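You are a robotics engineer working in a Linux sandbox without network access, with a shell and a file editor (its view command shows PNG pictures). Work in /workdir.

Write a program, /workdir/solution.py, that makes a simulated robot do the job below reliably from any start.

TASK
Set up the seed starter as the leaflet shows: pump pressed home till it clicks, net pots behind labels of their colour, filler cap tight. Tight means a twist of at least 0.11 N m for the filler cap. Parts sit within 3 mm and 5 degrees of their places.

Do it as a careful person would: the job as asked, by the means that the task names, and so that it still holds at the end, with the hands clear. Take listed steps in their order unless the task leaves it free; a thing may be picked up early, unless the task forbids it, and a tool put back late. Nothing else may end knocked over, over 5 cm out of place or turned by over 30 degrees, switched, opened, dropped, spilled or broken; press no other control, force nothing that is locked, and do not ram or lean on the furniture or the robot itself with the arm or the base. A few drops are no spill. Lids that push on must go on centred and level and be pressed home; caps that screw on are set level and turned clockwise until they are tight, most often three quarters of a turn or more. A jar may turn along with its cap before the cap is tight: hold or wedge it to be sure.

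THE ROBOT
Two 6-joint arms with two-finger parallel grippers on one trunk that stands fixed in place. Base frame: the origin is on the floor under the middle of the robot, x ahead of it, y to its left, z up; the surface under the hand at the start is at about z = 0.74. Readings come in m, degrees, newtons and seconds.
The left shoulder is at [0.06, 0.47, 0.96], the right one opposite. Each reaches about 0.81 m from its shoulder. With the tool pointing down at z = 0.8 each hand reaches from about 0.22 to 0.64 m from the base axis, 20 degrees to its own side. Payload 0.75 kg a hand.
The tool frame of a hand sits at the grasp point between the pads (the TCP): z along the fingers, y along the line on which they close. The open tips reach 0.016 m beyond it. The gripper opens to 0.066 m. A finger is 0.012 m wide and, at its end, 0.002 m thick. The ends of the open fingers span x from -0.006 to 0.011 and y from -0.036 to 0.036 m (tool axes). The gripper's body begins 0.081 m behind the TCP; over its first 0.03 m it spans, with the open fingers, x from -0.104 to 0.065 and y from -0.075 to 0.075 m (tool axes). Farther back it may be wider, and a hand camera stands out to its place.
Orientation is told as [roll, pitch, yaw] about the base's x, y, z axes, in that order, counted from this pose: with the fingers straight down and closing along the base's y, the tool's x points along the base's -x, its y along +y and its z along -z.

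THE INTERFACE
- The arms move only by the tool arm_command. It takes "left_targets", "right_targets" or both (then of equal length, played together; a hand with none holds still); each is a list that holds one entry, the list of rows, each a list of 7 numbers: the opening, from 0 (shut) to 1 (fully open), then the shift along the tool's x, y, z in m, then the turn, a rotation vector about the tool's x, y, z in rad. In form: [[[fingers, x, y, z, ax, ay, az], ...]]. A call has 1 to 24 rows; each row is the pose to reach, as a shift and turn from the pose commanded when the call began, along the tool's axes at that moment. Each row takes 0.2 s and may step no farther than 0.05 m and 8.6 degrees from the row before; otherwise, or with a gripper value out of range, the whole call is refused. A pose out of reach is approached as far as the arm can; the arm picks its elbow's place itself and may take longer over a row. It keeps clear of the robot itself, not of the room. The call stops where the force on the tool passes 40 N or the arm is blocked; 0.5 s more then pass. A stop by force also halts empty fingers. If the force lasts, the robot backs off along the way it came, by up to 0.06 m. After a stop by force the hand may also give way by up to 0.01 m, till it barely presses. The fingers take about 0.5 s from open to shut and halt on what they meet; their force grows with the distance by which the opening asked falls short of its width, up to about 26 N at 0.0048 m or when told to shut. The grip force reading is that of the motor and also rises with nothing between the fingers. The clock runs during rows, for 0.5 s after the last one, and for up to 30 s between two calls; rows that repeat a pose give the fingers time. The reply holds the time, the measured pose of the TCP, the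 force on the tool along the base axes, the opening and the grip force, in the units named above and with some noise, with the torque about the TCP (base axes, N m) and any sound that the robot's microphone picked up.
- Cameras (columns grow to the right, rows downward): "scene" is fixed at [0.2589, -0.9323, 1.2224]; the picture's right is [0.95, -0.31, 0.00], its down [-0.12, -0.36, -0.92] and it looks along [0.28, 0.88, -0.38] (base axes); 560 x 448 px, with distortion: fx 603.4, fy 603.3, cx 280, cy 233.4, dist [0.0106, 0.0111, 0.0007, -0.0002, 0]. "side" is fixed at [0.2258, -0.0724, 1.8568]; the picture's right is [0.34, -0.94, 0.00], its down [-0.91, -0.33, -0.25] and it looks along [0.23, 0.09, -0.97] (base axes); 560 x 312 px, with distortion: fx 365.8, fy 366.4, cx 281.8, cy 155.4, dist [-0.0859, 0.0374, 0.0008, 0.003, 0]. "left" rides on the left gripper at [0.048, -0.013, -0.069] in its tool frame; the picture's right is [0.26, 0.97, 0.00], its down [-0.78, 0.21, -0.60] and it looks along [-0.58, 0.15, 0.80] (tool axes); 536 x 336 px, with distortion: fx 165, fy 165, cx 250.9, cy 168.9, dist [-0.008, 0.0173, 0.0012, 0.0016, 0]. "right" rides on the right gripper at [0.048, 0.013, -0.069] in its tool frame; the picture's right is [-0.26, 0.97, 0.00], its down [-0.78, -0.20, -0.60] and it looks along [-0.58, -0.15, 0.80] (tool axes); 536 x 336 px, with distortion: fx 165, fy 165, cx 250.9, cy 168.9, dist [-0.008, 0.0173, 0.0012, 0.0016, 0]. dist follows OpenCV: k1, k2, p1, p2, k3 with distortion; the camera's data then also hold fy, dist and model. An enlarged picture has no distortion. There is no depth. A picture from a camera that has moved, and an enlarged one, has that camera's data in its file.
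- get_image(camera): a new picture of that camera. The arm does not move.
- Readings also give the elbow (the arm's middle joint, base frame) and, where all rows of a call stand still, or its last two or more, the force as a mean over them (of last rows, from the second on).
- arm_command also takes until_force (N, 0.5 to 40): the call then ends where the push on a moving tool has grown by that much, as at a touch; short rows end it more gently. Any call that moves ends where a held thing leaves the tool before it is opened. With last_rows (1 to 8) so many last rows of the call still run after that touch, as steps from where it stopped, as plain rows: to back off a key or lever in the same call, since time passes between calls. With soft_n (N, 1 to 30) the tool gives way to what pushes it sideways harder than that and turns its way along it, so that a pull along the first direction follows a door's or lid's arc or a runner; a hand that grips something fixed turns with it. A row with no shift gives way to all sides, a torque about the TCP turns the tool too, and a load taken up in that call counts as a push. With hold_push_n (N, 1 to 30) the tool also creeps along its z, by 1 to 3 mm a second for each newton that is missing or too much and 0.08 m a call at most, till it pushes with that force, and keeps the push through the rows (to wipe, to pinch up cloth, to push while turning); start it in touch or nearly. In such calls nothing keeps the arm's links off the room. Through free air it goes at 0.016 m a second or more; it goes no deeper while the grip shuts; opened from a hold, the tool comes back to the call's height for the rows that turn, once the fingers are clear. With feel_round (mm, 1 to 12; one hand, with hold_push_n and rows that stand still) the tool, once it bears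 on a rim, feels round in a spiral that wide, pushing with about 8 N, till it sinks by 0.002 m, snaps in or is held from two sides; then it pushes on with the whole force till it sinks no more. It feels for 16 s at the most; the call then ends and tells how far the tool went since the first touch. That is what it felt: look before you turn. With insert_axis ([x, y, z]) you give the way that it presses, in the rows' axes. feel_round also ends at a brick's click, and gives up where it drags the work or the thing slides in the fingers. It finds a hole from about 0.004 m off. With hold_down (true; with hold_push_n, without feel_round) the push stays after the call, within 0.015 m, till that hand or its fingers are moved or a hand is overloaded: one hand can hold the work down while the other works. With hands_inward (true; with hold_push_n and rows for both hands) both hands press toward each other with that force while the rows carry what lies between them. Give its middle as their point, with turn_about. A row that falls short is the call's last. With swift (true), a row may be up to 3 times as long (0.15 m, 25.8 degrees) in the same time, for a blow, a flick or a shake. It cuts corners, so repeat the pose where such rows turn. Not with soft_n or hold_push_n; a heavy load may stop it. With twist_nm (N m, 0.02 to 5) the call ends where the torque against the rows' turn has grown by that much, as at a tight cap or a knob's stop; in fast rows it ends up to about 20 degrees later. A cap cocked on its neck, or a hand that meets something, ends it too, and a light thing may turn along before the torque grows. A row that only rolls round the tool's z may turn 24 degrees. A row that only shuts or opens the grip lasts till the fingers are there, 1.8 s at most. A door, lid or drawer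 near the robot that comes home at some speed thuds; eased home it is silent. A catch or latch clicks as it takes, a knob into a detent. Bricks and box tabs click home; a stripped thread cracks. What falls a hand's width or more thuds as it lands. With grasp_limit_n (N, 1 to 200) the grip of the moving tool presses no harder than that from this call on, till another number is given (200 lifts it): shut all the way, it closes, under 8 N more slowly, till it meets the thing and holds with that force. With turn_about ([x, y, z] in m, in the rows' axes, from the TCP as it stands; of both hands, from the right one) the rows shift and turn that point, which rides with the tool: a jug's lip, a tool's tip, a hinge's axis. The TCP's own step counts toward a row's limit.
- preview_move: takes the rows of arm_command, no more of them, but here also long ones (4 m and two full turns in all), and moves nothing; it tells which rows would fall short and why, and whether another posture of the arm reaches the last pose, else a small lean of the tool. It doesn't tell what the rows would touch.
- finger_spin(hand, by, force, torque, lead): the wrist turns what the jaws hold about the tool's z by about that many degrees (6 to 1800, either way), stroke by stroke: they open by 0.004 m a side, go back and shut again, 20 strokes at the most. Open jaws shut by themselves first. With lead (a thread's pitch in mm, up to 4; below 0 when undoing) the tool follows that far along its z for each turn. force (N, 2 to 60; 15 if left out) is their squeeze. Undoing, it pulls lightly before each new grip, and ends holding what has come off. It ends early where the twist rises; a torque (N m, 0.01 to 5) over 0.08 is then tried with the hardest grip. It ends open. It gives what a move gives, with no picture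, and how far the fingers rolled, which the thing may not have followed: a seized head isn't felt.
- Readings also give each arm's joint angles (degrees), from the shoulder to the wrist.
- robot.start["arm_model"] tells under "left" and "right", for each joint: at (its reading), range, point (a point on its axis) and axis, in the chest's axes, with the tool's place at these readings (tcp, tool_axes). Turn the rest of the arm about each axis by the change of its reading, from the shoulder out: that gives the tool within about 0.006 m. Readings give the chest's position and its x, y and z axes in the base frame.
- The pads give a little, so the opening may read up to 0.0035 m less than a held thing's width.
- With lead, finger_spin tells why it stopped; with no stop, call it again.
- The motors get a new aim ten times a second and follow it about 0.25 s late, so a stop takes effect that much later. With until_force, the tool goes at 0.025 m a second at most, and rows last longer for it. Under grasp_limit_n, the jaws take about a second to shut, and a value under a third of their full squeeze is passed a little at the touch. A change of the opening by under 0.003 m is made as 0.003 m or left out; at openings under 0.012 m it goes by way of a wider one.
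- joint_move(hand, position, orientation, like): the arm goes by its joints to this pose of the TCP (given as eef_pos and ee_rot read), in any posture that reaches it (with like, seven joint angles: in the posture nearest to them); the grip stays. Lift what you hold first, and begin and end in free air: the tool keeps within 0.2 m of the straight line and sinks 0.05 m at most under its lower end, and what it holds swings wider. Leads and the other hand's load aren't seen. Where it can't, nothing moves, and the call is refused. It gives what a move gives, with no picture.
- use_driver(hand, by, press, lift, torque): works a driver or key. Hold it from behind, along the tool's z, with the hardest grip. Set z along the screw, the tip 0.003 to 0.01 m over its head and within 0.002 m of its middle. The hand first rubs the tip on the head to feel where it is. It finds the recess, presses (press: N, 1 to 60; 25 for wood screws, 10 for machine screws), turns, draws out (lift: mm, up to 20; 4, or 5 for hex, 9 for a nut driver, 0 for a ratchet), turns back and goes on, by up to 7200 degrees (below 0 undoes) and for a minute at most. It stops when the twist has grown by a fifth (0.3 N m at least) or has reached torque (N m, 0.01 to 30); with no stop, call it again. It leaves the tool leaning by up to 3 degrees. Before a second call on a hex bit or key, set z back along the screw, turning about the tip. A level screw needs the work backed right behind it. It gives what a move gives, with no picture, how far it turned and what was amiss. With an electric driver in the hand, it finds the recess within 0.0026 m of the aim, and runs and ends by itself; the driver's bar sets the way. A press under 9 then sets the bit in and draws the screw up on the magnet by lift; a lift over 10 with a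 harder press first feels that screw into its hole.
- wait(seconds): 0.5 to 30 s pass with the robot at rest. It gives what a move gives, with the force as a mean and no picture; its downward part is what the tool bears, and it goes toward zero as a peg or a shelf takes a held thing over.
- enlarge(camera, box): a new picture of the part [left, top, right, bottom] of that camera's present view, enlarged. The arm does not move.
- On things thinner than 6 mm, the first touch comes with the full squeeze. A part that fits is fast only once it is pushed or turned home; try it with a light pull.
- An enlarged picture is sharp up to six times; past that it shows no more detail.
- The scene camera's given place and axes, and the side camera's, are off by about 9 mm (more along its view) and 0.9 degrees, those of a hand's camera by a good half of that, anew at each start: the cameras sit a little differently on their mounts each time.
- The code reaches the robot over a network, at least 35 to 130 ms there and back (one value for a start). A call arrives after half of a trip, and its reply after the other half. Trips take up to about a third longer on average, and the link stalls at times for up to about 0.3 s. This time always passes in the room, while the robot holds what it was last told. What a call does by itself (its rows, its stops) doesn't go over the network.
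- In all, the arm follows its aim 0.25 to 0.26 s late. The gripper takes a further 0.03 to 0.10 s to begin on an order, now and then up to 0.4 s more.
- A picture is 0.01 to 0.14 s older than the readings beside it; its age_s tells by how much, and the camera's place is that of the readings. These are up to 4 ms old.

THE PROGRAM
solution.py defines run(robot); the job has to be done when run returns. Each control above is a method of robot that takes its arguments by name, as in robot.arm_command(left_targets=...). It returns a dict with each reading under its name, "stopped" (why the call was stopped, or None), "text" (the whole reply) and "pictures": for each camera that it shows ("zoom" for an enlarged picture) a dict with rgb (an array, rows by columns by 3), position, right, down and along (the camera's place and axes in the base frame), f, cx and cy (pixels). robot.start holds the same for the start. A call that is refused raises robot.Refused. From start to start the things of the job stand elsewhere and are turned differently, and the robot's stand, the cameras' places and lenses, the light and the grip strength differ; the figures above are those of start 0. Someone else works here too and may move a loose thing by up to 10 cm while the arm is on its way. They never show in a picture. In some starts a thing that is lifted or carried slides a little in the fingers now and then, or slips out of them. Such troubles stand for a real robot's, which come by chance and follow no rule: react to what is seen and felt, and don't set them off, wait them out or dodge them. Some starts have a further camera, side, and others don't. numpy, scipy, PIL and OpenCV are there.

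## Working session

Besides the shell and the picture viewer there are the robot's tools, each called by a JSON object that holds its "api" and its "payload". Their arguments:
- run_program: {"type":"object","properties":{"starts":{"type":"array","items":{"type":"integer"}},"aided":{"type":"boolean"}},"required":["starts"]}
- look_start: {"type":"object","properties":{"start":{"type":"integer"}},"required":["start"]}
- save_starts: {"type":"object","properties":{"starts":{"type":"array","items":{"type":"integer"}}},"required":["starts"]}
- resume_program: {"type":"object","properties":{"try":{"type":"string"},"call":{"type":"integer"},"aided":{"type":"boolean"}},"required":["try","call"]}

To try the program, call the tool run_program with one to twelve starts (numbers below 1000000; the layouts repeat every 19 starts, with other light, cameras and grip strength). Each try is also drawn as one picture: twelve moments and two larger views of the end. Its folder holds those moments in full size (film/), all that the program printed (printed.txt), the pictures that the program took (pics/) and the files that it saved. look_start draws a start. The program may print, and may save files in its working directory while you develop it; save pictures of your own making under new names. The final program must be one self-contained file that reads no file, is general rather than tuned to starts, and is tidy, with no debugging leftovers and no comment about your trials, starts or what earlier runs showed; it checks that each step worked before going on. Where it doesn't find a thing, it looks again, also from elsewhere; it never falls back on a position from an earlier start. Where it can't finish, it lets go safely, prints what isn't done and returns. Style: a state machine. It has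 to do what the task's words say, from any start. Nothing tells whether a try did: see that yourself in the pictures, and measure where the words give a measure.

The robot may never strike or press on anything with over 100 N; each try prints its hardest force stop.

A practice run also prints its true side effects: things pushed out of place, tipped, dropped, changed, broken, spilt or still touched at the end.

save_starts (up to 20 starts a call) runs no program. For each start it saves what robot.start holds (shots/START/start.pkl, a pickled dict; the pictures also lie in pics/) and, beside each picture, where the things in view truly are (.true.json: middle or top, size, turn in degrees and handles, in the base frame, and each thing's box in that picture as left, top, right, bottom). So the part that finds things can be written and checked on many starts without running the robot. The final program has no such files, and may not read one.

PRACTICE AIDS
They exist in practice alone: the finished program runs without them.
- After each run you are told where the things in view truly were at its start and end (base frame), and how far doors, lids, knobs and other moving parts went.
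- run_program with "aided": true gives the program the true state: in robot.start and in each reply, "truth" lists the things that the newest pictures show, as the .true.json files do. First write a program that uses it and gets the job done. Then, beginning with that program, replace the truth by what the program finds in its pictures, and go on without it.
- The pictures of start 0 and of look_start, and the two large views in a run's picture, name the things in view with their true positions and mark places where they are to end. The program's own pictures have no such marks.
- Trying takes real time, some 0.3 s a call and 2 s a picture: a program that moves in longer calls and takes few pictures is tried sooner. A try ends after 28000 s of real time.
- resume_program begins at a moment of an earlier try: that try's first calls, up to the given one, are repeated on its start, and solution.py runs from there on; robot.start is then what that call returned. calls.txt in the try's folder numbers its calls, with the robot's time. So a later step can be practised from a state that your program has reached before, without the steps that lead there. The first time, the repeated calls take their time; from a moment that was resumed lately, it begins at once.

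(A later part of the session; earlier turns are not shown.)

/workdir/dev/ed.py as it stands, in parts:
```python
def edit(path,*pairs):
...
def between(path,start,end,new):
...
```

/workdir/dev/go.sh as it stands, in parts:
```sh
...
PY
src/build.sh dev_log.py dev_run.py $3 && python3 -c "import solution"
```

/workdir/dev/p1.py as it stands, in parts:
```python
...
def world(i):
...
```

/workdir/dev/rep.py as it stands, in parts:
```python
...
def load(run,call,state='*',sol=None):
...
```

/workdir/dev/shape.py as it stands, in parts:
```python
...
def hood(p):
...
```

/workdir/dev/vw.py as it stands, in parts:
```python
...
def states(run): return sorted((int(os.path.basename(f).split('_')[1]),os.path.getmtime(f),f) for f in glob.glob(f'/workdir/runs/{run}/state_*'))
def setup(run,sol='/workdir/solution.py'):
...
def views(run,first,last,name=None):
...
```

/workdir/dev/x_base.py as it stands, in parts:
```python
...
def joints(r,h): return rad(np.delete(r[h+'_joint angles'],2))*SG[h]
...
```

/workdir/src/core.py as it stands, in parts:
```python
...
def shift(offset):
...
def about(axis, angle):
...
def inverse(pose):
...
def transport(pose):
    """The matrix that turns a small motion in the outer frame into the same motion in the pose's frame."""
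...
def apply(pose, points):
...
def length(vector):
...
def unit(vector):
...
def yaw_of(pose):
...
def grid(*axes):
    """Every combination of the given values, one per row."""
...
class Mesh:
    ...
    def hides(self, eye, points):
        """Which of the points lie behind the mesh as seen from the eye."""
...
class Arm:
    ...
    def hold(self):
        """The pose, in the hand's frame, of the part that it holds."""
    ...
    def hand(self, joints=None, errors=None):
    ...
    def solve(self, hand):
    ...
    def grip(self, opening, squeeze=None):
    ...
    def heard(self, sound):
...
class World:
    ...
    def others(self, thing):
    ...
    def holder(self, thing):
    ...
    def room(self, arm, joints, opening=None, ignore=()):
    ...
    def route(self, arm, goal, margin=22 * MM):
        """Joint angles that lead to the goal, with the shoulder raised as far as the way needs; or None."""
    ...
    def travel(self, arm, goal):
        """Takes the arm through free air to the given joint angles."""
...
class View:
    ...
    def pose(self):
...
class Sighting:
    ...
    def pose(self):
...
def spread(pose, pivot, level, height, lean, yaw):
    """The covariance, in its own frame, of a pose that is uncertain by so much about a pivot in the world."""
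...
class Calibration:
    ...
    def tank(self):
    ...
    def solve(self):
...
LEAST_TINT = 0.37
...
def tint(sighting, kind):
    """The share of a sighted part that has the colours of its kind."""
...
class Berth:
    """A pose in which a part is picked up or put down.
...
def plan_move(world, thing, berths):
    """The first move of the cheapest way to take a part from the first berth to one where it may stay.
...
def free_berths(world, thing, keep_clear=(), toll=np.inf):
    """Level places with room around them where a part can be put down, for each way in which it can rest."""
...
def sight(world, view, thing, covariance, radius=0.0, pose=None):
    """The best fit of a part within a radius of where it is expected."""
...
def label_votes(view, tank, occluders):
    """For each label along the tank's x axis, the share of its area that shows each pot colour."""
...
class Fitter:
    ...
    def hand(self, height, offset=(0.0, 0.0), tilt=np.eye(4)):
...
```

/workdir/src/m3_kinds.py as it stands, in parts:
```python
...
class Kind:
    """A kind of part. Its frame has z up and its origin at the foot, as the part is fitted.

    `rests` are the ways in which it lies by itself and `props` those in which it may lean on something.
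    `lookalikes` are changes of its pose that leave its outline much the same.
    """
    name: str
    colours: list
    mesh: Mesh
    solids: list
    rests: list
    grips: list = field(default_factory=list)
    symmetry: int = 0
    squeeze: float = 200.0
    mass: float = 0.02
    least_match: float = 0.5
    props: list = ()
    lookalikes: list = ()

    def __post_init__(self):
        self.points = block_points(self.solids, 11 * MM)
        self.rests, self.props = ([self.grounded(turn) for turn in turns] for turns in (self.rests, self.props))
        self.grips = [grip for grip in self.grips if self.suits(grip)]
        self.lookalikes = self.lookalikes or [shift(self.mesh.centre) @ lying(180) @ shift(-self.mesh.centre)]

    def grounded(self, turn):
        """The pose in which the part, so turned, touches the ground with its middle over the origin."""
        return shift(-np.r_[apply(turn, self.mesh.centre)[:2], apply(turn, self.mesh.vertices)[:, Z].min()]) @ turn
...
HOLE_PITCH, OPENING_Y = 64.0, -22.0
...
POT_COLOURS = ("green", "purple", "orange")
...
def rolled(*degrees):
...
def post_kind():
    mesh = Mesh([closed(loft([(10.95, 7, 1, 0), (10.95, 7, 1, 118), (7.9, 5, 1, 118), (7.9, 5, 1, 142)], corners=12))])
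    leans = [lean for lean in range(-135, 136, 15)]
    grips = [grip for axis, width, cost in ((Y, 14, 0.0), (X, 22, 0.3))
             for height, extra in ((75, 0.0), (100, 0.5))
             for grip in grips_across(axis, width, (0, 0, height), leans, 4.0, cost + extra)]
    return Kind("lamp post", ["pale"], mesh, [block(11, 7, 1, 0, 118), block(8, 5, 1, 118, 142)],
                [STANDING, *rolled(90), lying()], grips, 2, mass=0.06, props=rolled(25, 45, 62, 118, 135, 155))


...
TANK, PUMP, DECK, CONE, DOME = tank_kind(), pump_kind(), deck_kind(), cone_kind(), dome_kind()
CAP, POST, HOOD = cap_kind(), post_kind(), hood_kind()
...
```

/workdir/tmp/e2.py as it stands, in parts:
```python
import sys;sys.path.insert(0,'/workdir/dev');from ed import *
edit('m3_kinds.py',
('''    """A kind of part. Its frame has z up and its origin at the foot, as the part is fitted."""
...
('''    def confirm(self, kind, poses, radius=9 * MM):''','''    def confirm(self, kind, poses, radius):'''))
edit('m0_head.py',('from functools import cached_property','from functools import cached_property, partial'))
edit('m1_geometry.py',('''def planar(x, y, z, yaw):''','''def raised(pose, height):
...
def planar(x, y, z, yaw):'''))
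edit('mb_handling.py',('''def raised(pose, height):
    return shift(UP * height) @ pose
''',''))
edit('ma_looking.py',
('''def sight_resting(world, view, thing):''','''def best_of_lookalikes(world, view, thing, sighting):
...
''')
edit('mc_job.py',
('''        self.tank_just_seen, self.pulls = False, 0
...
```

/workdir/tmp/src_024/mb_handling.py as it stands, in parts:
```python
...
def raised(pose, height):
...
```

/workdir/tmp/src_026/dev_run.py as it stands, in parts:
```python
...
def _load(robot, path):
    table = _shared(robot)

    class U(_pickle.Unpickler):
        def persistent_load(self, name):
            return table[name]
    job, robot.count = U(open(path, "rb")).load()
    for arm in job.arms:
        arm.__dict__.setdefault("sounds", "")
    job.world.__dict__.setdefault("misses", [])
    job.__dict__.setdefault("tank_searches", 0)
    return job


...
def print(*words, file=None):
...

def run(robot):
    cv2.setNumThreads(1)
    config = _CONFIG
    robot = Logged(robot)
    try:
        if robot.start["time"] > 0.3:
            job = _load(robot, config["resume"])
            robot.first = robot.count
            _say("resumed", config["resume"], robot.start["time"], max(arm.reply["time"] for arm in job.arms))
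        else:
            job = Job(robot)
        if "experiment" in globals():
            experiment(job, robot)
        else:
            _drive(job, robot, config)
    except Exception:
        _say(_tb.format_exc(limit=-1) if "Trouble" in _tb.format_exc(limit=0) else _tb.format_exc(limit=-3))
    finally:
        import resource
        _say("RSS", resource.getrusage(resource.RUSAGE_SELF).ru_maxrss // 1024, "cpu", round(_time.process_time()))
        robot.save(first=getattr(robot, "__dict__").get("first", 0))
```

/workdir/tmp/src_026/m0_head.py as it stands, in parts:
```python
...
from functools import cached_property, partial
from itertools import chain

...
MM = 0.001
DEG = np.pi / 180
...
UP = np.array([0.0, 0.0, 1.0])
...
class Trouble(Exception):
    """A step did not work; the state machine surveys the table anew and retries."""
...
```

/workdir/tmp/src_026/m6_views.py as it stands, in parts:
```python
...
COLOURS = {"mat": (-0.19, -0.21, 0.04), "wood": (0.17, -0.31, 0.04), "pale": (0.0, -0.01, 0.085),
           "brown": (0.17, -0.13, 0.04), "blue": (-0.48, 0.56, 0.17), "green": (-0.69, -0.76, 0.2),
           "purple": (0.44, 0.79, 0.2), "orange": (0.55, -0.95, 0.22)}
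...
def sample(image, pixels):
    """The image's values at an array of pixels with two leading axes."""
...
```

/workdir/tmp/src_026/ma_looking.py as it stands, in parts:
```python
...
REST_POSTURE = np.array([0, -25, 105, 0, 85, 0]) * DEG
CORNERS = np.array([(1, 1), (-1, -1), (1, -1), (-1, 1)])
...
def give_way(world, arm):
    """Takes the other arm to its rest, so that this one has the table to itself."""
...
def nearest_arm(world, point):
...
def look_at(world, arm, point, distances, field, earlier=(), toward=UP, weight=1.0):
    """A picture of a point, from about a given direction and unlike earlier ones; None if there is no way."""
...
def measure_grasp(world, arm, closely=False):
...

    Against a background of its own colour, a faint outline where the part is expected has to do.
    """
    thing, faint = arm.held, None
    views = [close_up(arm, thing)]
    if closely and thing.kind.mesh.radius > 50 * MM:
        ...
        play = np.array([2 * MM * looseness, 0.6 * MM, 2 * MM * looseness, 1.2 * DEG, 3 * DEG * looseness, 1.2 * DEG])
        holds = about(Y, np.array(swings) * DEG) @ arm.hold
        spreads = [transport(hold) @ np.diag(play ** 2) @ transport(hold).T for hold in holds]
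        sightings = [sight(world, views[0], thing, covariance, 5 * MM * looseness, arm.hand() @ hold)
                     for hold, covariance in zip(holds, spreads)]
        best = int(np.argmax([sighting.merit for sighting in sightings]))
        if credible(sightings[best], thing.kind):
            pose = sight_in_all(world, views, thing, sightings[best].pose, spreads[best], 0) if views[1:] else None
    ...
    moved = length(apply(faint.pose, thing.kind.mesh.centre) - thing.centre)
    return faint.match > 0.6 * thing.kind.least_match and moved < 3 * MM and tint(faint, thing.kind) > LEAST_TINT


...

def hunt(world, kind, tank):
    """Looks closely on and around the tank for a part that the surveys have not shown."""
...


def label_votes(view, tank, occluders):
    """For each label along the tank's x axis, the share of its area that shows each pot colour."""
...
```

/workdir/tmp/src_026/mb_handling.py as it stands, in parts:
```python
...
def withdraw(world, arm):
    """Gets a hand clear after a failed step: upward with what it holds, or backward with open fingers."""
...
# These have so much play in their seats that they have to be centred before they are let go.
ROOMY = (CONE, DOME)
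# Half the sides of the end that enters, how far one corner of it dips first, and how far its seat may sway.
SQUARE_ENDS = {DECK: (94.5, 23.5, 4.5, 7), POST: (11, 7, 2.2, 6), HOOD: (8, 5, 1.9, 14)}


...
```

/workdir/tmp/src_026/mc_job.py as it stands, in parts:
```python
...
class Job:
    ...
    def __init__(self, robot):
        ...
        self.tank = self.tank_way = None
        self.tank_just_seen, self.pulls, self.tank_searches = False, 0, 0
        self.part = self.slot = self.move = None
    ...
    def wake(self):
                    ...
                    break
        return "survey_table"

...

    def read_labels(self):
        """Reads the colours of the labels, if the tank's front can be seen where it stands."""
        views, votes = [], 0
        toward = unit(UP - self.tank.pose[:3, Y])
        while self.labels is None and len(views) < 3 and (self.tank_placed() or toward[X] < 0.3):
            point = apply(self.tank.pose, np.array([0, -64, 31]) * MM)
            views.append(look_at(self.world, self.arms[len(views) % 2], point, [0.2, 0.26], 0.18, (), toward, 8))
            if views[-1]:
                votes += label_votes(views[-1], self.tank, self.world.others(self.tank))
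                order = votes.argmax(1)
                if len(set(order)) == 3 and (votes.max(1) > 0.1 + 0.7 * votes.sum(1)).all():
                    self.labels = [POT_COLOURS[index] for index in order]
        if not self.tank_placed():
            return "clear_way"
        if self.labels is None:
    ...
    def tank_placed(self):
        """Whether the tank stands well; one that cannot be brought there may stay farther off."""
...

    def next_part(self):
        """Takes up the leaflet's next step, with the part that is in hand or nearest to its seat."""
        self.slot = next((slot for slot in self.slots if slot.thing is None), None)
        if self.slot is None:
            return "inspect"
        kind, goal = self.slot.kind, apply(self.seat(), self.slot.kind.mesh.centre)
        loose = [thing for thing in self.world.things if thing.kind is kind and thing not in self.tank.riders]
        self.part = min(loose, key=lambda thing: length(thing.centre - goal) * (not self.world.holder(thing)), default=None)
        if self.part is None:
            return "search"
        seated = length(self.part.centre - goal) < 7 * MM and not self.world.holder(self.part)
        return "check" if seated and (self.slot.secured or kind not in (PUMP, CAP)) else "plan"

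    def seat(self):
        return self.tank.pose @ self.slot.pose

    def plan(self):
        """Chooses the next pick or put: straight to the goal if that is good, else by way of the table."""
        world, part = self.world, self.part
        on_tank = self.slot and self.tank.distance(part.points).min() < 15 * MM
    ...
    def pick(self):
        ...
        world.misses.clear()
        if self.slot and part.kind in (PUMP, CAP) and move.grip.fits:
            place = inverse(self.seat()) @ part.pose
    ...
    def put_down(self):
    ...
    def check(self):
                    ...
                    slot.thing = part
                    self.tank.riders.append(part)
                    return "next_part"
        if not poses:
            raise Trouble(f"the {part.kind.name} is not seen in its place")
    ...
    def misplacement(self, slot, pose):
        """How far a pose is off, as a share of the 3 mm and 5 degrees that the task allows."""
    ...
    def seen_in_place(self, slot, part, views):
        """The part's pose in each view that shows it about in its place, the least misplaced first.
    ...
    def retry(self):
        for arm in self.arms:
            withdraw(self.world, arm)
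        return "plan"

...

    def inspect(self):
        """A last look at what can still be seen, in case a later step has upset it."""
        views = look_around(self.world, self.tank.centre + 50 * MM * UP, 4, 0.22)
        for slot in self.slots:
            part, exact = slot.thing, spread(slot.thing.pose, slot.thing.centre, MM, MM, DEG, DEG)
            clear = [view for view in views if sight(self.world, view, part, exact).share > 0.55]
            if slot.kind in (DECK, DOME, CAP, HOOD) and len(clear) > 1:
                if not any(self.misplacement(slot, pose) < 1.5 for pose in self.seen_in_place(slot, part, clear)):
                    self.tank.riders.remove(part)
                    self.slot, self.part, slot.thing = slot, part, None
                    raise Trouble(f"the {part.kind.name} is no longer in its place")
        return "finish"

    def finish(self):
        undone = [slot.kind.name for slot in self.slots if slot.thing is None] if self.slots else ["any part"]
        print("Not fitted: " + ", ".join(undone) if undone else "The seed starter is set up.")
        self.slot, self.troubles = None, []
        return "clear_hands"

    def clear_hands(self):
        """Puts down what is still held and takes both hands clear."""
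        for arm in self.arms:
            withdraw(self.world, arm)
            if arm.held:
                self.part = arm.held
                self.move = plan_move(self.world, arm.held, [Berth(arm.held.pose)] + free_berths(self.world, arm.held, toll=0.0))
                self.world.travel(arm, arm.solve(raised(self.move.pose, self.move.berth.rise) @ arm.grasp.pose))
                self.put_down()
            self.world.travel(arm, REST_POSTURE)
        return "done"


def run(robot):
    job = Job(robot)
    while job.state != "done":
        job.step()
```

View /workdir/tmp/x.png

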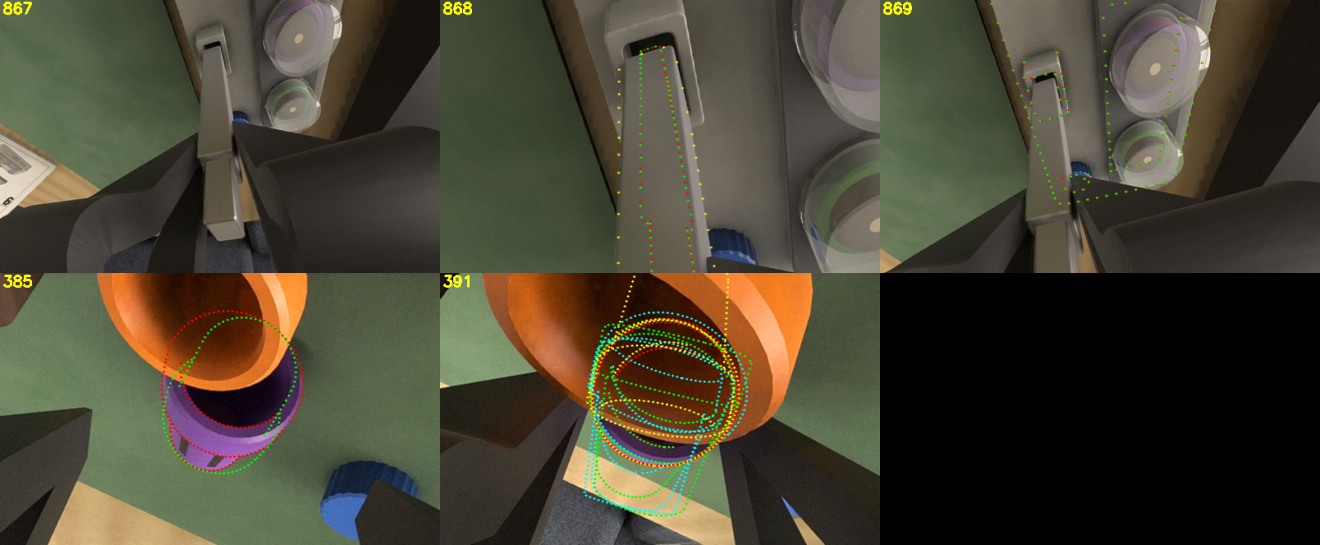

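```bash
cd /workdir && dev/tw 027_start162 850 866 125 | grep "sight.*post\|grasp\|^#" | cut -c1-100 | head -24; cd dev; python3 - <<'EOF'
import pickle
C=pickle.load(open('/workdir/runs/027_start162/log.pkl','rb'))['calls']
for i in range(852,868):
    r=C[i][2];print(i+1,C[i][0][:5],r.get('right_eef_pos'),[(t['centre'],t['tilt']) for t in r.get('truth') or [] if t['name'][-4:] in('post',)])
EOF
cat ../src/m7_fitting.py | sed -n 1,125p
```

```text
#850 t1293 next_part filler cap 
#850 t1293 plan lamp post 
#850 t1293 pick lamp post right lean 14 w14 cost 0.3
     sight #855 lamp post m0.78 s1.00 t0.90 [-1.1  0.2 -0. ] [-0.6  1.2 -0.5]
     sight #855 lamp post m0.65 s1.00 t0.86 [-0.4 -0.3 -2.7] [-1.6  0.1 -1.7]
     sight #863 lamp post m0.68 s0.46 t0.74 [-0.1  1.6  0.9] [-1.6  0.1 -0.9]
     grasp True [-1.8  0.1 -0.4] [0.1 1.6 0.9] w 12.9
#864 t1316 plan lamp post 
#864 t1316 carry lamp post right lean 16 w14 cost 0.2
     sight #868 lamp post m0.66 s0.48 t0.94 [-0.2 -2.5 -1.3] [-1.6  0.1  0.4]
     sight #868 lamp post m0.67 s0.50 t0.94 [-0.1 -0.5  0.1] [ 0.4 -0.  -0.1]
     sight #868 lamp post m0.66 s0.37 t1.00 [ 0.2  0.2 -0.3] [-0.1  0.2 -0.5]
     grasp True [3.2 0.3 0.5] [-0.2  1.3  0.4] w 12.9
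853 arm_c [0.5225, -0.1823, 0.8865] [([0.525, -0.17, 0.819], 0)]
854 wait [0.5226, -0.1821, 0.8866] [([0.525, -0.17, 0.819], 0)]
855 enlar None [([0.525, -0.17, 0.819], 0)]
856 arm_c [0.524, -0.1763, 0.8624] [([0.525, -0.17, 0.819], 0)]
857 arm_c [0.5253, -0.1755, 0.8645] [([0.525, -0.17, 0.819], 0)]
858 arm_c [0.5249, -0.1759, 0.8645] [([0.525, -0.17, 0.819], 0)]
859 arm_c [0.5256, -0.1713, 0.835] [([0.525, -0.17, 0.819], 0)]
860 arm_c [0.5239, -0.1702, 0.8341] [([0.525, -0.17, 0.819], 0)]
861 arm_c [0.5249, -0.1694, 0.834] [([0.525, -0.17, 0.819], 0)]
862 wait [0.5247, -0.1694, 0.834] [([0.525, -0.17, 0.819], 0)]
863 enlar None [([0.525, -0.17, 0.819], 0)]
864 arm_c [0.5246, -0.1688, 0.8568] [([0.524, -0.172, 0.82], 1)]
865 arm_c [0.3528, 0.0062, 0.9335] [([0.354, 0.004, 0.897], 4)]
866 wait [0.3527, 0.0061, 0.9332] [([0.354, 0.003, 0.897], 4)]
867 enlar None [([0.354, 0.003, 0.897], 4)]
868 enlar None [([0.354, 0.003, 0.897], 4)]
# ------------------------------------------------------------ fitting shapes to pictures

@dataclass(eq=False)
class Sighting:
    """A shape's pose in the camera's frame and how sharply the edges fix it.

    `match` tells how well the outline runs along edges, `share` how much of it is in sight,
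    and `merit` how much of the picture it explains.
    """
    view: View
    seen: np.ndarray
    information: np.ndarray
    match: float = 0.0
    share: float = 0.0
    merit: float = -np.inf

    @property
    def pose(self):
        return self.view.pose @ self.seen


def spread(pose, pivot, level, height, lean, yaw):
    """The covariance, in its own frame, of a pose that is uncertain by so much about a pivot in the world."""
    into = transport(shift(-pivot) @ pose)
    return into @ np.diag(np.square([level, level, height, lean, lean, yaw])) @ into.T


class Tracer:
    """Lays the outline of a mesh over the edges of a picture; poses are in the camera's frame.

    Parts of the outline may be hidden by things that stay where they are, and by the riders
    of the thing that the mesh stands for, which move with it.
    """

    def __init__(self, view, mesh, occluders=(), masked=True, thing=None):
        self.view, self.mesh = view, mesh
        riders = thing.riders if thing else []
        self.riders = [(rider.kind.mesh, inverse(rider.pose) @ thing.pose) for rider in riders]
        self.occluders = [(other.kind.mesh, inverse(other.pose) @ view.pose) for other in occluders if other not in riders]
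        self.clear = view.clear if masked else np.pad(np.ones(np.subtract(view.rgb.shape[:2], 6), np.float32), 3)

    def scale(self, seen):
        """Pixels per metre at the mesh."""
        return self.view.focal / max(apply(seen, self.mesh.centre)[Z], 0.04)

    def outline(self, seen, count):
        """About that many points of the mesh's outline, their directions in the picture, and which are in sight."""
        spacing = max(2.0, 7 * self.mesh.radius * self.scale(seen) / count) / self.view.focal
        points, normals = self.mesh.outline(inverse(seen)[:3, 3], spacing)
        in_sight = np.ones(len(points), bool)
        for mesh, camera in self.occluders + [(mesh, place @ inverse(seen)) for mesh, place in self.riders]:
            in_sight &= ~mesh.hides(camera[:3, 3], apply(camera @ seen, points))
        return points, unit((normals @ seen[:3, :3].T)[:, :2]), in_sight

    def scan(self, seen, offsets, blur, count=70):
        """For each offset, how well the outline runs along edges and what share of it is in sight."""
        points, across, in_sight = self.outline(seen, count)
        if in_sight.sum() < 4:
            return np.zeros((2, len(offsets)))
        pixels = self.view.pixels(apply(seen, points[in_sight]).astype(np.float32) + np.float32(offsets)[:, None])
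        x, y = across[in_sight].T
        field, clear = sample(self.view.orientation(blur), pixels), sample(self.clear, pixels)
        along = (field[..., 0] * (x * x - y * y) + field[..., 1] * 2 * x * y) * clear
        return along.sum(1) / (clear.sum(1) + 2), clear.sum(1) / len(points)

    def search(self, seen, radius, depths=(0.0,)):
        """The pose shifted across the line of sight, by up to a radius, and along it to where it matches best."""
        step = max(radius / 9, 1.5 / self.scale(seen))
        sideways = np.arange(-9, 10) * step
        x, y, depth = grid(*[sideways[np.abs(sideways) <= radius]] * 2, depths).T
        offsets = np.c_[x, y, 0 * x] + np.outer(depth, unit(apply(seen, self.mesh.centre)))
        match, share = self.scan(seen, offsets, 0.8 * step * self.scale(seen), 120)
        return shift(offsets[np.argmax(match * np.sqrt(share) - 0.06 * (x * x + y * y) / radius ** 2)]) @ seen

    def edges(self, seen, reach):
        """For points of the outline, the likeliest edge within so many pixels, and how distinct it is."""
        points, across, in_sight = self.outline(seen, 220)
        pixels = self.view.pixels(apply(seen, points))
        if len(points):
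            in_sight &= sample(self.clear, pixels[None])[0] > 0.9
        points, across, pixels = points[in_sight], across[in_sight], pixels[in_sight]
        if len(points) < 8:
            return None
        steps = np.arange(-reach - 1.5, reach + 1.6, 0.5)
        profile = sample(self.view.image, pixels[:, None] + across[:, None] * steps[:, None])
        slope, steps = length(emphasised(profile[:, 2:] - profile[:, :-2], profile[:, 1:-1])), steps[2:-2]
        before, here, after = slope[:, :-2], slope[:, 1:-1], slope[:, 2:]
        merit = ((here >= before) & (here > after)) * here ** 0.7 * np.exp(-0.7 * (steps / reach) ** 2)
        pick = np.arange(len(points)), merit.argmax(1)
        bend = np.minimum((before - 2 * here + after)[pick], -1e-6)
        offset = steps[pick[1]] + np.clip(0.25 * (before - after)[pick] / bend, -0.5, 0.5)
        distinct = np.clip(here[pick] / (2 * self.view.faint) - 0.25, 0, 1) * merit.any(1)
        return points, across, pixels + across * offset[:, None], distinct

    def fit(self, seen, expected, covariance, reaches=(7, 5, 3, 2, 2)):
        """Refines a pose by the edges near its outline, weighed against where the mesh is expected."""
        stiffness, information = np.linalg.inv(covariance), np.zeros((6, 6))
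        for reach in reaches:
            found = self.edges(seen, reach)
            if found is None:
                return Sighting(self.view, seen, 0 * information)
            points, across, targets, weights = found
            noise = max(reach / 2.5, 0.7)
            for _ in range(3):
                ahead = apply(seen, points)
                miss = ((self.view.pixels(ahead) - targets) * across).sum(1)
                rate = np.c_[across, -(across * ahead[:, :2]).sum(1) / ahead[:, Z]] * self.view.focal / ahead[:, 2:]
                slopes = np.c_[rate @ seen[:3, :3], np.cross(points, rate @ seen[:3, :3])]
                trust = weights / (1 + (miss / noise) ** 2) ** 2 * min(1, 90 / len(points)) / noise
                information = slopes.T @ (slopes * trust[:, None])
                pull = slopes.T @ (trust * miss) + stiffness @ motion_of(inverse(expected) @ seen)
                seen = seen @ rigid(-np.linalg.solve(information + stiffness, pull))
        (match,), (share,) = self.scan(seen, np.zeros((1, 3)), 0.8, 220)
        return Sighting(self.view, seen, information, match, share, (match - 0.5) * len(points))


class Calibration:
    """Finds the errors of both arms, and the tank's pose, from sightings of the tank and of the fingers."""

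    ERROR_SPREAD = np.r_[np.array([0.7, 0.7, 0.7, 2.5, 2.5, 2.5]) * DEG, np.array([4, 4, 9]) * MM, [0.5 * DEG] * 3,
                         np.array([7, 7, 4]) * MM]
    CAMERA_NOISE = np.diag(np.repeat([0.35 * MM, 0.1 * DEG], 3) ** 2)

    def __init__(self, arms):
        self.arms, self.stations, self.sightings = arms, [], []
```

```bash
cd /workdir
sed -n 1,150p src/m6_views.py | grep -v '^$' | sed -n '1,75p;100,140p'
```

```text
# ------------------------------------------------------------------------------ pictures
GAZE = np.arctan(0.56)
HUE_GAIN = 3.0
# Each colour's log(red / green) and log(blue / green) under white light, and how far they scatter.
COLOURS = {"mat": (-0.19, -0.21, 0.04), "wood": (0.17, -0.31, 0.04), "pale": (0.0, -0.01, 0.085),
           "brown": (0.17, -0.13, 0.04), "blue": (-0.48, 0.56, 0.17), "green": (-0.69, -0.76, 0.2),
           "purple": (0.44, 0.79, 0.2), "orange": (0.55, -0.95, 0.22)}
class View:
    """An enlarged picture from a hand camera, with the arm's state when it was taken."""
    def __init__(self, arm, picture):
        self.arm, self.joints, self.width = arm, arm.joints, arm.width
        self.load = [(arm.held.kind.mesh, inverse(arm.mount()) @ arm.hold)] if arm.held else []
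        self.rgb, self.focal = picture["rgb"], picture["f"]
        self.centre = np.array([picture["cx"], picture["cy"]]) - 0.5
        self.fields = {}
    @property
    def pose(self):
        return self.arm.camera(self.joints)
    def pixels(self, seen):
        """Where points of the camera's frame fall in the picture."""
        return seen[..., :2] / np.maximum(seen[..., 2:], 5 * MM) * self.focal + self.centre
    def homography(self, height):
        """The map from the cells over the table, at a height, to the picture."""
        camera = inverse(self.pose)
        plane = np.c_[camera[:3, Y] * CELL, camera[:3, X] * CELL, apply(camera, CELLS[0, 0] + height * UP)]
        return np.array([[self.focal, 0, self.centre[0]], [0, self.focal, self.centre[1]], [0, 0, 1]]) @ plane
    def paint(self, mask, mesh, seen, value):
        """Fills in the silhouette of a mesh whose pose in the camera's frame is given."""
        quads = apply(seen, mesh.quads[mesh.facing(inverse(seen)[:3, 3])])
        for quad in np.clip(self.pixels(quads[quads[..., Z].max(1) > 5 * MM]), -9000, 9000):
            cv2.fillConvexPoly(mask, np.round(quad).astype(np.int32), value)
        return mask
    def blurred(self, blur):
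        return cv2.GaussianBlur(self.rgb.astype(np.float32), (0, 0), blur)
    @cached_property
    def image(self):
        return self.blurred(0.8)
    @cached_property
    def clear(self):
        """1 where the picture is not covered by the fingers, else 0."""
        mask = np.zeros(self.rgb.shape[:2], np.uint8)
        mask[3:-3, 3:-3] = 1
        self.paint(mask, finger_mesh(self.width, 1.3), inverse(self.arm.mount()), 0)
        return cv2.erode(mask, np.ones((3, 3))).astype(np.float32)
    def chroma(self):
        level = np.log(self.blurred(1.3) + 4)
        return level[..., ::2] - level[..., 1:2]
    @cached_property
    def colours(self):
        """The index of each pixel's colour."""
        red, blue = np.moveaxis(self.chroma() - np.float32(self.arm.colour_cast), -1, 0)
        return np.argmin([((red - r) ** 2 + (blue - b) ** 2) / (2 * scatter ** 2) + np.float32(2 * np.log(scatter))
                          for r, b, scatter in COLOURS.values()], 0).astype(np.uint8)
    def shows(self, names):
        return np.float32([name in names for name in COLOURS])[self.colours]
    def structure(self, blur):
        """The products xx, yy and xy of the picture's slopes."""
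        image = self.blurred(blur)
        across, down = (emphasised(cv2.Sobel(image, cv2.CV_32F, *way) / 8, image) for way in ((1, 0), (0, 1)))
        return [np.einsum("ijk,ijk->ij", a, b) for a, b in ((across, across), (down, down), (across, down))]
    @cached_property
    def faint(self):
        """The slope of an edge that just stands out from the picture's grain."""
        xx, yy, _ = self.structure(0.8)
        return float(np.sqrt(8 * np.percentile((xx + yy)[::3, ::3], 35) + 1))
    def orientation(self, blur):
        """The way of the edges at each pixel, as a vector of twice their angle that is shorter for faint ones."""
        blur = 0.8 * 1.5 ** max(0, round(np.log(blur / 0.8) / np.log(1.5)))
        if blur not in self.fields:
            xx, yy, xy = self.structure(blur)
            self.fields = {blur: np.dstack([xx - yy, 2 * xy]) / (xx + yy + (0.8 * self.faint / blur) ** 2)[..., None]}
        return self.fields[blur]
def emphasised(change, colour):
    """A change of colour with its change of hue made larger, as shadows and shading leave the hue alone."""
    way = unit(colour + 8)
    """Joint angles from which the camera has a point clear of the fingers, and the ways from it to the camera."""
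    distance, bearing, slant, roll = grid(distances, full_turn(16), np.array([8, 20, 32, 44, 56]) * DEG,
                                          full_turn(16)).T
    frames = shift(point) @ about(Z, bearing) @ about(Y, slant) @ about(Z, roll) @ shift(np.outer(distance, UP))
    joints = arm.solve(frames @ about(X, np.pi - GAZE) @ inverse(arm.mount()))
    usable = strain(joints) < 3
    return joints[usable], frames[usable, :3, Z]
def visit(world, arm, joints, cost, margin=25 * MM):
    """Moves to the cheapest of the given postures that has room and a way to it; tells whether there was one."""
    order = np.argsort(cost)
    for first in range(0, min(len(order), 240), 24):
        batch = joints[order[first:first + 24]]
        for goal in batch[world.room(arm, batch) > margin][:3]:
            if world.route(arm, goal) is not None:
                world.travel(arm, goal)
                return True
    return False
def journey(arm, joints):
    """A cost for the length of the way to each posture."""
    return length((joints - arm.joints) * [1.5, 1.5, 1, 0.6, 0.6, 0.4])
```

```bash
cd /workdir/dev && cat > w17.py <<'EOF'
import vw,numpy as np
S,job,V=vw.views('027_start161',93,112,'read_labels')
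print([s[0] for s in vw.states('027_start161') if 'read_l' in s[2]][:3],len(V),job.tank.pose[:3,3],np.degrees(S.yaw_of(job.tank.pose)))
for v in V: print(S.label_votes(v,job.tank,job.world.others(job.tank)).round(2).tolist(),v.arm.colour_cast)
EOF
ls ../runs/027_start161/state_*read_l* | sort -t_ -k4 -n | head -3 | xargs -n1 basename; sed -i 's/93,112/97,112/' w17.py; ./L w17.py 2>&1 | tail -5
```

```text
state_195_read_labels.pkl
state_270_read_labels.pkl
state_345_read_labels.pkl
            ~~~~~~~~^^^^^^^^^^^^^^^^^^^^^^^^^^^^^^^^^^^^^
  File "/workdir/dev/vw.py", line 10, in views
    S,r=setup(run);f=[s for s in states(run) if s[0]<=first and (not name or s[2].endswith(name+'.pkl'))][-1];job=S._load(r,f[2]);out=[]
                     ~~~~~~~~~~~~~~~~~~~~~~~~~~~~~~~~~~~~~~~~~~~~~~~~~~~~~~~~~~~~~~~~~~~~~~~~~~~~~~~~~~~~^^^^
IndexError: list index out of range
```

```bash
cd /workdir/dev && sed -i 's/97,112/98,112/' w17.py; ./L w17.py 2>&1 | tail -5
```

```text
[98, 195, 270] 3 [ 0.57 -0.04  0.75] -89.48230168335934
[[0.3700000047683716, 0.0, 0.0], [0.0, 0.6200000047683716, 0.0], [0.0, 0.0, 0.05000000074505806]] [ 0.04 -0.14]
[[0.38999998569488525, 0.0, 0.0], [0.0, 0.5699999928474426, 0.0], [0.0, 0.0, 0.019999999552965164]] [ 0.01 -0.12]
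[[0.3400000035762787, 0.0, 0.0], [0.0, 0.6000000238418579, 0.0], [0.0, 0.0, 0.0]] [ 0.04 -0.14]
```

```bash
cd /workdir/dev && cat > w18.py <<'EOF'
import vw,sys,glob,numpy as np,os
for d in sorted(sum([glob.glob('/workdir/runs/'+a+'*') for a in sys.argv[1:]],[])):
  run=os.path.basename(d);st=vw.states(run)
  for (n,_,f),(n2,_,_) in zip(st,st[1:]):
    if not f.endswith('_carry.pkl'): continue
    S,r=vw.setup(run)
    if 'post' not in r.L['calls'][min(n,len(r.L['calls'])-1)][3]: continue
    S,job,V=vw.views(run,n,n2,'carry')
    if not V or not job.move.arm.held: continue
    arm=job.move.arm;p=job.part;play=np.array([2e-3,.6e-3,2e-3,1.2*S.DEG,3*S.DEG,1.2*S.DEG]);out=[]
    for s in (0,-12,-24,-36,12,24):
        h=arm.hold@S.shift([0,0,s*1e-3]);c=S.transport(h)@np.diag(play**2)@S.transport(h).T
        g=S.sight(job.world,V[0],p,c,.005,arm.hand()@h);out.append((g.merit,g.match,S.apply(g.pose,p.kind.mesh.centre)[2]))
    T=[t for t in V[0].truth if t['name']=='lamp post']
    print(run[-3:],n,'dz %.0f'%((out[0][2]-T[0]['centre'][2])*1e3),'merit',[round(o[0]) for o in out],'m',[round(float(o[1]),2) for o in out[:3]],flush=True)
EOF
(./L w18.py 027 > ../tmp/p0.txt 2>&1 & ./L w18.py 023 022 024_start79 024_start91 > ../tmp/p1.txt 2>&1; wait; cat ../tmp/p0.txt ../tmp/p1.txt | cut -c1-120 | head -50)
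```

```text
136 899 dz 0 merit [11, 0, 2, 8, 11, 6] m [0.81, 0.51, 0.54]
152 879 dz -1 merit [17, 15, 3, 4, 11, 8] m [0.85, 0.78, 0.57]
153 913 dz -1 merit [18, 16, 10, 9, 9, 8] m [0.87, 0.8, 0.68]
157 726 dz -1 merit [17, 7, 6, 12, 13, 9] m [0.84, 0.61, 0.6]
162 864 dz 20 merit [8, 9, 19, 6, 5, 6] m [0.66, 0.64, 0.8]
162 914 dz 21 merit [9, 14, 17, 8, 7, 6] m [0.67, 0.71, 0.77]
162 985 dz 24 merit [2, 8, 24, 8, 6, 5] m [0.54, 0.63, 0.86]
162 1103 dz 29 merit [7, 11, 22, 16, 11, 10] m [0.61, 0.64, 0.8]
165 673 dz -1 merit [15, 7, 7, 14, 9, 8] m [0.8, 0.62, 0.6]
168 812 dz 0 merit [13, 9, 3, 5, 11, 8] m [0.8, 0.65, 0.56]
t43 687 dz -0 merit [18, 10, 5, 15, 14, 11] m [0.87, 0.68, 0.57]
t48 789 dz -1 merit [13, 6, 2, 9, 8, 8] m [0.74, 0.59, 0.54]
t50 744 dz -0 merit [18, 7, -2, 9, 10, 9] m [0.81, 0.6, 0.48]
t51 800 dz -0 merit [17, 10, 6, 11, 11, 9] m [0.8, 0.65, 0.59]
t54 827 dz -2 merit [12, 14, 0, 2, 9, 8] m [0.73, 0.76, 0.51]
t55 732 dz -3 merit [12, 4, 1, 3, 8, 5] m [0.8, 0.58, 0.51]
t57 916 dz -1 merit [19, 11, 10, 15, 14, 8] m [0.89, 0.69, 0.66]
t58 649 dz 0 merit [17, 11, -7, 10, 10, 10] m [0.79, 0.68, 0.41]
t59 819 dz -1 merit [15, 13, -1, 10, 8, 8] m [0.77, 0.71, 0.48]
t61 679 dz 0 merit [15, 7, 2, 4, 11, 5] m [0.91, 0.69, 0.54]
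t66 724 dz -0 merit [13, 9, 8, 10, 9, 7] m [0.75, 0.65, 0.61]
t68 854 dz -1 merit [18, 13, 6, 13, 15, 10] m [0.87, 0.75, 0.6]
t71 795 dz -1 merit [-2, -11, -7, -4, -2, -5] m [0.45, 0.27, 0.35]
t72 871 dz -0 merit [21, 10, 5, 15, 16, 12] m [0.81, 0.63, 0.57]
t79 1209 dz 4 merit [17, 10, 1, 8, 13, 8] m [0.82, 0.65, 0.52]
t91 980 dz -1 merit [20, 10, 7, 13, 11, 7] m [0.85, 0.66, 0.61]
```

```bash
cd /workdir/dev && python3 - <<'EOF'
from ed import *
edit('m0_head.py',("from itertools import chain","from itertools import chain, permutations"))
edit('m3_kinds.py',("""    `lookalikes` are changes of its pose that leave its outline much the same.
""","""    `lookalikes` are changes of its pose that leave its outline much the same, and so do
    `slides` of so many millimetres along its z axis when it is held.
"""),("    lookalikes: list = ()\n","    lookalikes: list = ()\n    slides: list = (0,)\n"),
("mass=0.06, props=rolled(25, 45, 62, 118, 135, 155))","mass=0.06, props=rolled(25, 45, 62, 118, 135, 155),\n                slides=(0, -12, 12, -24, 24, -36))"))
edit('m6_views.py',("""    order = np.argsort(cost)
    for first in range(0, min(len(order), 240), 24):
        batch = joints[order[first:first + 24]]
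        for goal in batch[world.room(arm, batch) > margin][:3]:
            if world.route(arm, goal) is not None:
                world.travel(arm, goal)
                return True
    return False
""","""    batches = np.array_split(joints[np.argsort(cost)], len(joints) // 24 + 1) if len(joints) else []
    for goal in islice((goal for batch in batches for goal in batch[world.room(arm, batch) > margin][:3]), 30):
        if world.route(arm, goal) is not None:
            world.travel(arm, goal)
            return True
    return False
"""))
edit('m0_head.py',("chain, permutations","chain, islice, permutations"))
edit('ma_looking.py',("""        holds = about(Y, np.array(swings) * DEG) @ arm.hold
""","""        holds = [about(Y, swing * DEG) @ arm.hold @ shift(slide * MM * UP) for swing in swings for slide in thing.kind.slides]
"""),
("""        best = int(np.argmax([sighting.merit for sighting in sightings]))
""","""        best = int(np.argmax([sighting.merit + 5 * (sighting is sightings[0]) for sighting in sightings]))
"""),
("""    Against a background of its own colour, a faint outline where the part is expected has to do.
""","""    Behind another part or before one of its own colour, a faint outline where it is expected has to do.
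"""),
(" and moved < 3 * MM and tint(faint, thing.kind) > LEAST_TINT"," and moved < 3 * MM"),
("""def hunt(world, kind, tank):""",'''def look_over(world, tank):
    """Pictures of the tank from its four corners, slanted so as to see under the hood."""
    point, ways = tank.centre + 50 * MM * UP, unit(np.c_[CORNERS * 0.6, np.ones(4)]) @ tank.pose[:3, :3].T
    views = [look_at(world, nearest_arm(world, point + way), point, [0.26, 0.32], 0.22, toward=way, weight=4.0)
             for way in ways[np.argsort(ways[:, Y])]]
    return [view for view in views if view]


def hunt(world, kind, tank):'''))
between('ma_looking.py','def label_votes',None,'''def label_hues(world, view, tank):
    """For each label along the tank's x axis, how its colour differs from that of the wall above and below it."""
    def chroma(place, heights):
        points = apply(tank.pose, grid(place * HOLE_PITCH + np.arange(-18, 19, 3), [-64.5], heights) * MM)
        hidden = [thing.kind.mesh.hides(apply(inverse(thing.pose), view.pose[:3, 3]), apply(inverse(thing.pose), points))
                  for thing in world.things]
        pixels = view.pixels(apply(inverse(view.pose), points))[None]
        weights = sample(view.clear, pixels)[0] * ~np.any(hidden, 0)
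        return weights @ sample(view.chroma(), pixels)[0] / (weights.sum() + 5)

    return np.array([chroma(place, np.arange(20, 43, 2)) - chroma(place, [6, 9, 53, 56]) for place in (-1, 0, 1)])


def label_order(hues):
    """The order of the pots' colours that suits the labels' hues clearly better than any other, or None."""
    scores = {order: np.sum(hues * unit(np.array([COLOURS[colour][:2] for colour in order])))
              for order in permutations(POT_COLOURS)}
    best, second = sorted(scores, key=scores.get, reverse=True)[:2]
    return best if scores[best] > scores[second] + 0.15 else None
''')
between('mc_job.py','    def read_labels(self):','        if not self.tank_placed():\n            return "clear_way"','''    def read_labels(self):
        """Reads the colours of the labels, if the tank's front can be seen where it stands."""
        views, hues = [], 0
        toward, point = unit(UP - self.tank.pose[:3, Y]), apply(self.tank.pose, np.array([0, -64, 31]) * MM)
        for arm in self.arms * 2:
            if self.labels is None and (self.tank_placed() or toward[X] < 0.3):
                view = look_at(self.world, arm, point, [0.2, 0.26], 0.18, views, toward, 8)
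                if view:
                    views.append(view)
                    hues += label_hues(self.world, view, self.tank)
                    self.labels = label_order(hues)
''')
edit('mc_job.py',("self.tank_just_seen, self.pulls, self.tank_searches = False, 0, 0","self.tank_just_seen = self.inspection_due = False\n        self.pulls = self.tank_searches = 0"))
between('mc_job.py','    def next_part(self):','    def seat(self):','''    def next_part(self):
        """Takes up the leaflet's next step, with the part that is in hand or nearest to its seat."""
        self.slot = next((slot for slot in self.slots if slot.thing is None), None)
        if self.slot is None:
            return "inspect" if self.inspection_due else "finish"
        kind, goal = self.slot.kind, apply(self.seat(), self.slot.kind.mesh.centre)
        for arm in self.arms:
            if arm.held and arm.held.kind is not kind:
                self.put_aside(arm)
        loose = [thing for thing in self.world.things if thing.kind is kind and thing not in self.tank.riders]
        self.part = min(loose, key=lambda thing: length(thing.centre - goal) * (not self.world.holder(thing)), default=None)
        if self.part is None:
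            return "search"
        if self.inspection_due:
            return "inspect"
        seated = length(self.part.centre - goal) < 7 * MM and not self.world.holder(self.part)
        return "check" if seated and (self.slot.secured or kind not in LOCKING) else "plan"

''')
edit('mc_job.py',("part.kind in (PUMP, CAP) and move.grip.fits","part.kind in LOCKING and move.grip.fits"),
("""                    self.tank.riders.append(part)
""","""                    self.tank.riders.append(part)
                    self.inspection_due = slot.kind in (CAP, HOOD) or any(arm.heard("thud") for arm in self.arms)
"""),
("""            withdraw(self.world, arm)
        return "survey_table\"""","""            withdraw(self.world, arm)
        self.inspection_due = len(self.tank.riders) > 1 if self.tank else False
        return "survey_table\""""))
between('mc_job.py','    def inspect(self):','    def finish(self):','''    def inspect(self):
        """Looks over the fitted parts, the uppermost first, and strikes off those that have been upset."""
        views, upset = look_over(self.world, self.tank), []
        for slot in reversed(self.slots):
            if slot.thing and slot.kind not in LOCKING and self.seen_amiss(slot, views):
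                self.slot, self.part, slot.thing = slot, slot.thing, None
                self.tank.riders.remove(self.part)
                self.world.things.remove(self.part)
                upset.append(self.part)
        self.world.things += upset
        self.inspection_due = False
        for arm in self.arms:
            arm.sounds = ""
        if upset:
            raise Trouble("no longer in place: " + ", ".join(part.kind.name for part in upset))
        return "next_part"

    def seen_amiss(self, slot, views):
        """Whether several pictures show a fitted part's place, but none of them the part in it."""
        exact = spread(slot.thing.pose, slot.thing.centre, MM, MM, DEG, DEG)
        clear = [view for view in views if sight(self.world, view, slot.thing, exact).share > 0.45]
        poses = self.seen_in_place(slot, slot.thing, clear)
        return len(clear) > 1 and not any(self.misplacement(slot, pose) < 1.5 for pose in poses)

''')
between('mc_job.py','    def clear_hands(self):','def run(robot):','''    def clear_hands(self):
        """Puts down what is still held and takes both hands clear."""
        for arm in self.arms:
            withdraw(self.world, arm)
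            if arm.held:
                self.put_aside(arm)
            self.world.travel(arm, REST_POSTURE)
        return "done"

    def put_aside(self, arm):
        """Sets what an arm holds down on the table."""
        self.part = arm.held
        self.move = plan_move(self.world, arm.held, [Berth(arm.held.pose)] + free_berths(self.world, arm.held, toll=0.0))
        if self.move is None:
            raise Trouble(f"no place to put the {self.part.kind.name}")
        give_way(self.world, arm)
        self.world.travel(arm, arm.solve(raised(self.move.pose, self.move.berth.rise) @ arm.grasp.pose))
        self.put_down()


''')
edit('mb_handling.py',("ROOMY = (CONE, DOME)\n","ROOMY = (CONE, DOME)\n# These have to be pressed or screwed home, and then stay.\nLOCKING = (PUMP, CAP)\n"))
edit('dev_run.py',('    job.__dict__.setdefault("tank_searches", 0)\n','    job.__dict__.setdefault("tank_searches", 0)\n    job.__dict__.setdefault("inspection_due", False)\n'))
EOF
./go.sh '' '' && cat > w17.py <<'EOF'
import vw,sys,glob,os,numpy as np
out=[]
for d in sorted(sum([glob.glob('/workdir/runs/'+a+'*') for a in sys.argv[1:]],[])):
  run=os.path.basename(d);st=vw.states(run)
  for (n,_,f),(n2,_,_) in zip(st,st[1:]):
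    if f.endswith('read_labels.pkl') and n2>n+1:
      S,job,V=vw.views(run,n,n2,'read_labels')
      for v in V:
        h=S.label_hues(job.world,v,job.tank);sc=sorted(np.sum(h*S.unit(np.array([S.COLOURS[c][:2] for c in o]))) for o in S.permutations(S.POT_COLOURS));o=S.label_order(h)
        out.append('%s:%s %.2f'%(run[-3:],o and ''.join(c[0] for c in o),sc[-1]-sc[-2]))
print(*out,sep='  ')
EOF
(./L w17.py 027 024 > ../tmp/p0.txt 2>&1 & ./L w17.py 023 022 > ../tmp/p1.txt 2>&1; wait; cat ../tmp/p0.txt ../tmp/p1.txt | cut -c1-900)
```

```text
{"resume": "", "stop": [], "only": []}
t75:gpo 0.52  t75:gpo 0.52  t76:gpo 0.53  t76:gpo 0.51  t79:gpo 0.58  t80:gpo 0.57  t82:gpo 0.52  t82:gpo 0.53  t83:gpo 0.64  t90:gpo 0.63  t90:None 0.00  t90:gpo 0.64  t91:gpo 0.58  136:gpo 0.53  152:gpo 0.60  153:gpo 0.55  153:gpo 0.57  157:gpo 0.57  157:gpo 0.52  161:gpo 0.40  161:gpo 0.38  161:gpo 0.32  162:gpo 0.61  165:gpo 0.51  165:gpo 0.58  168:gpo 0.57  168:gpo 0.43
t41:gpo 0.46  t41:gpo 0.46  t43:gpo 0.52  t43:gpo 0.45  t44:gpo 0.56  t44:gpo 0.57  t48:gpo 0.61  t50:gpo 0.51  t51:gpo 0.46  t51:gpo 0.47  t54:gpo 0.61  t54:gpo 0.41  t55:gpo 0.50  t55:gpo 0.45  t57:gpo 0.59  t58:gpo 0.60  t59:gpo 0.45  t59:gpo 0.46  t61:gpo 0.49  t61:gpo 0.47  t66:gpo 0.50  t66:gpo 0.46  t68:gpo 0.51  t68:gpo 0.50  t71:gpo 0.61  t71:None 0.00  t71:gpo 0.62  t72:gpo 0.52
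```

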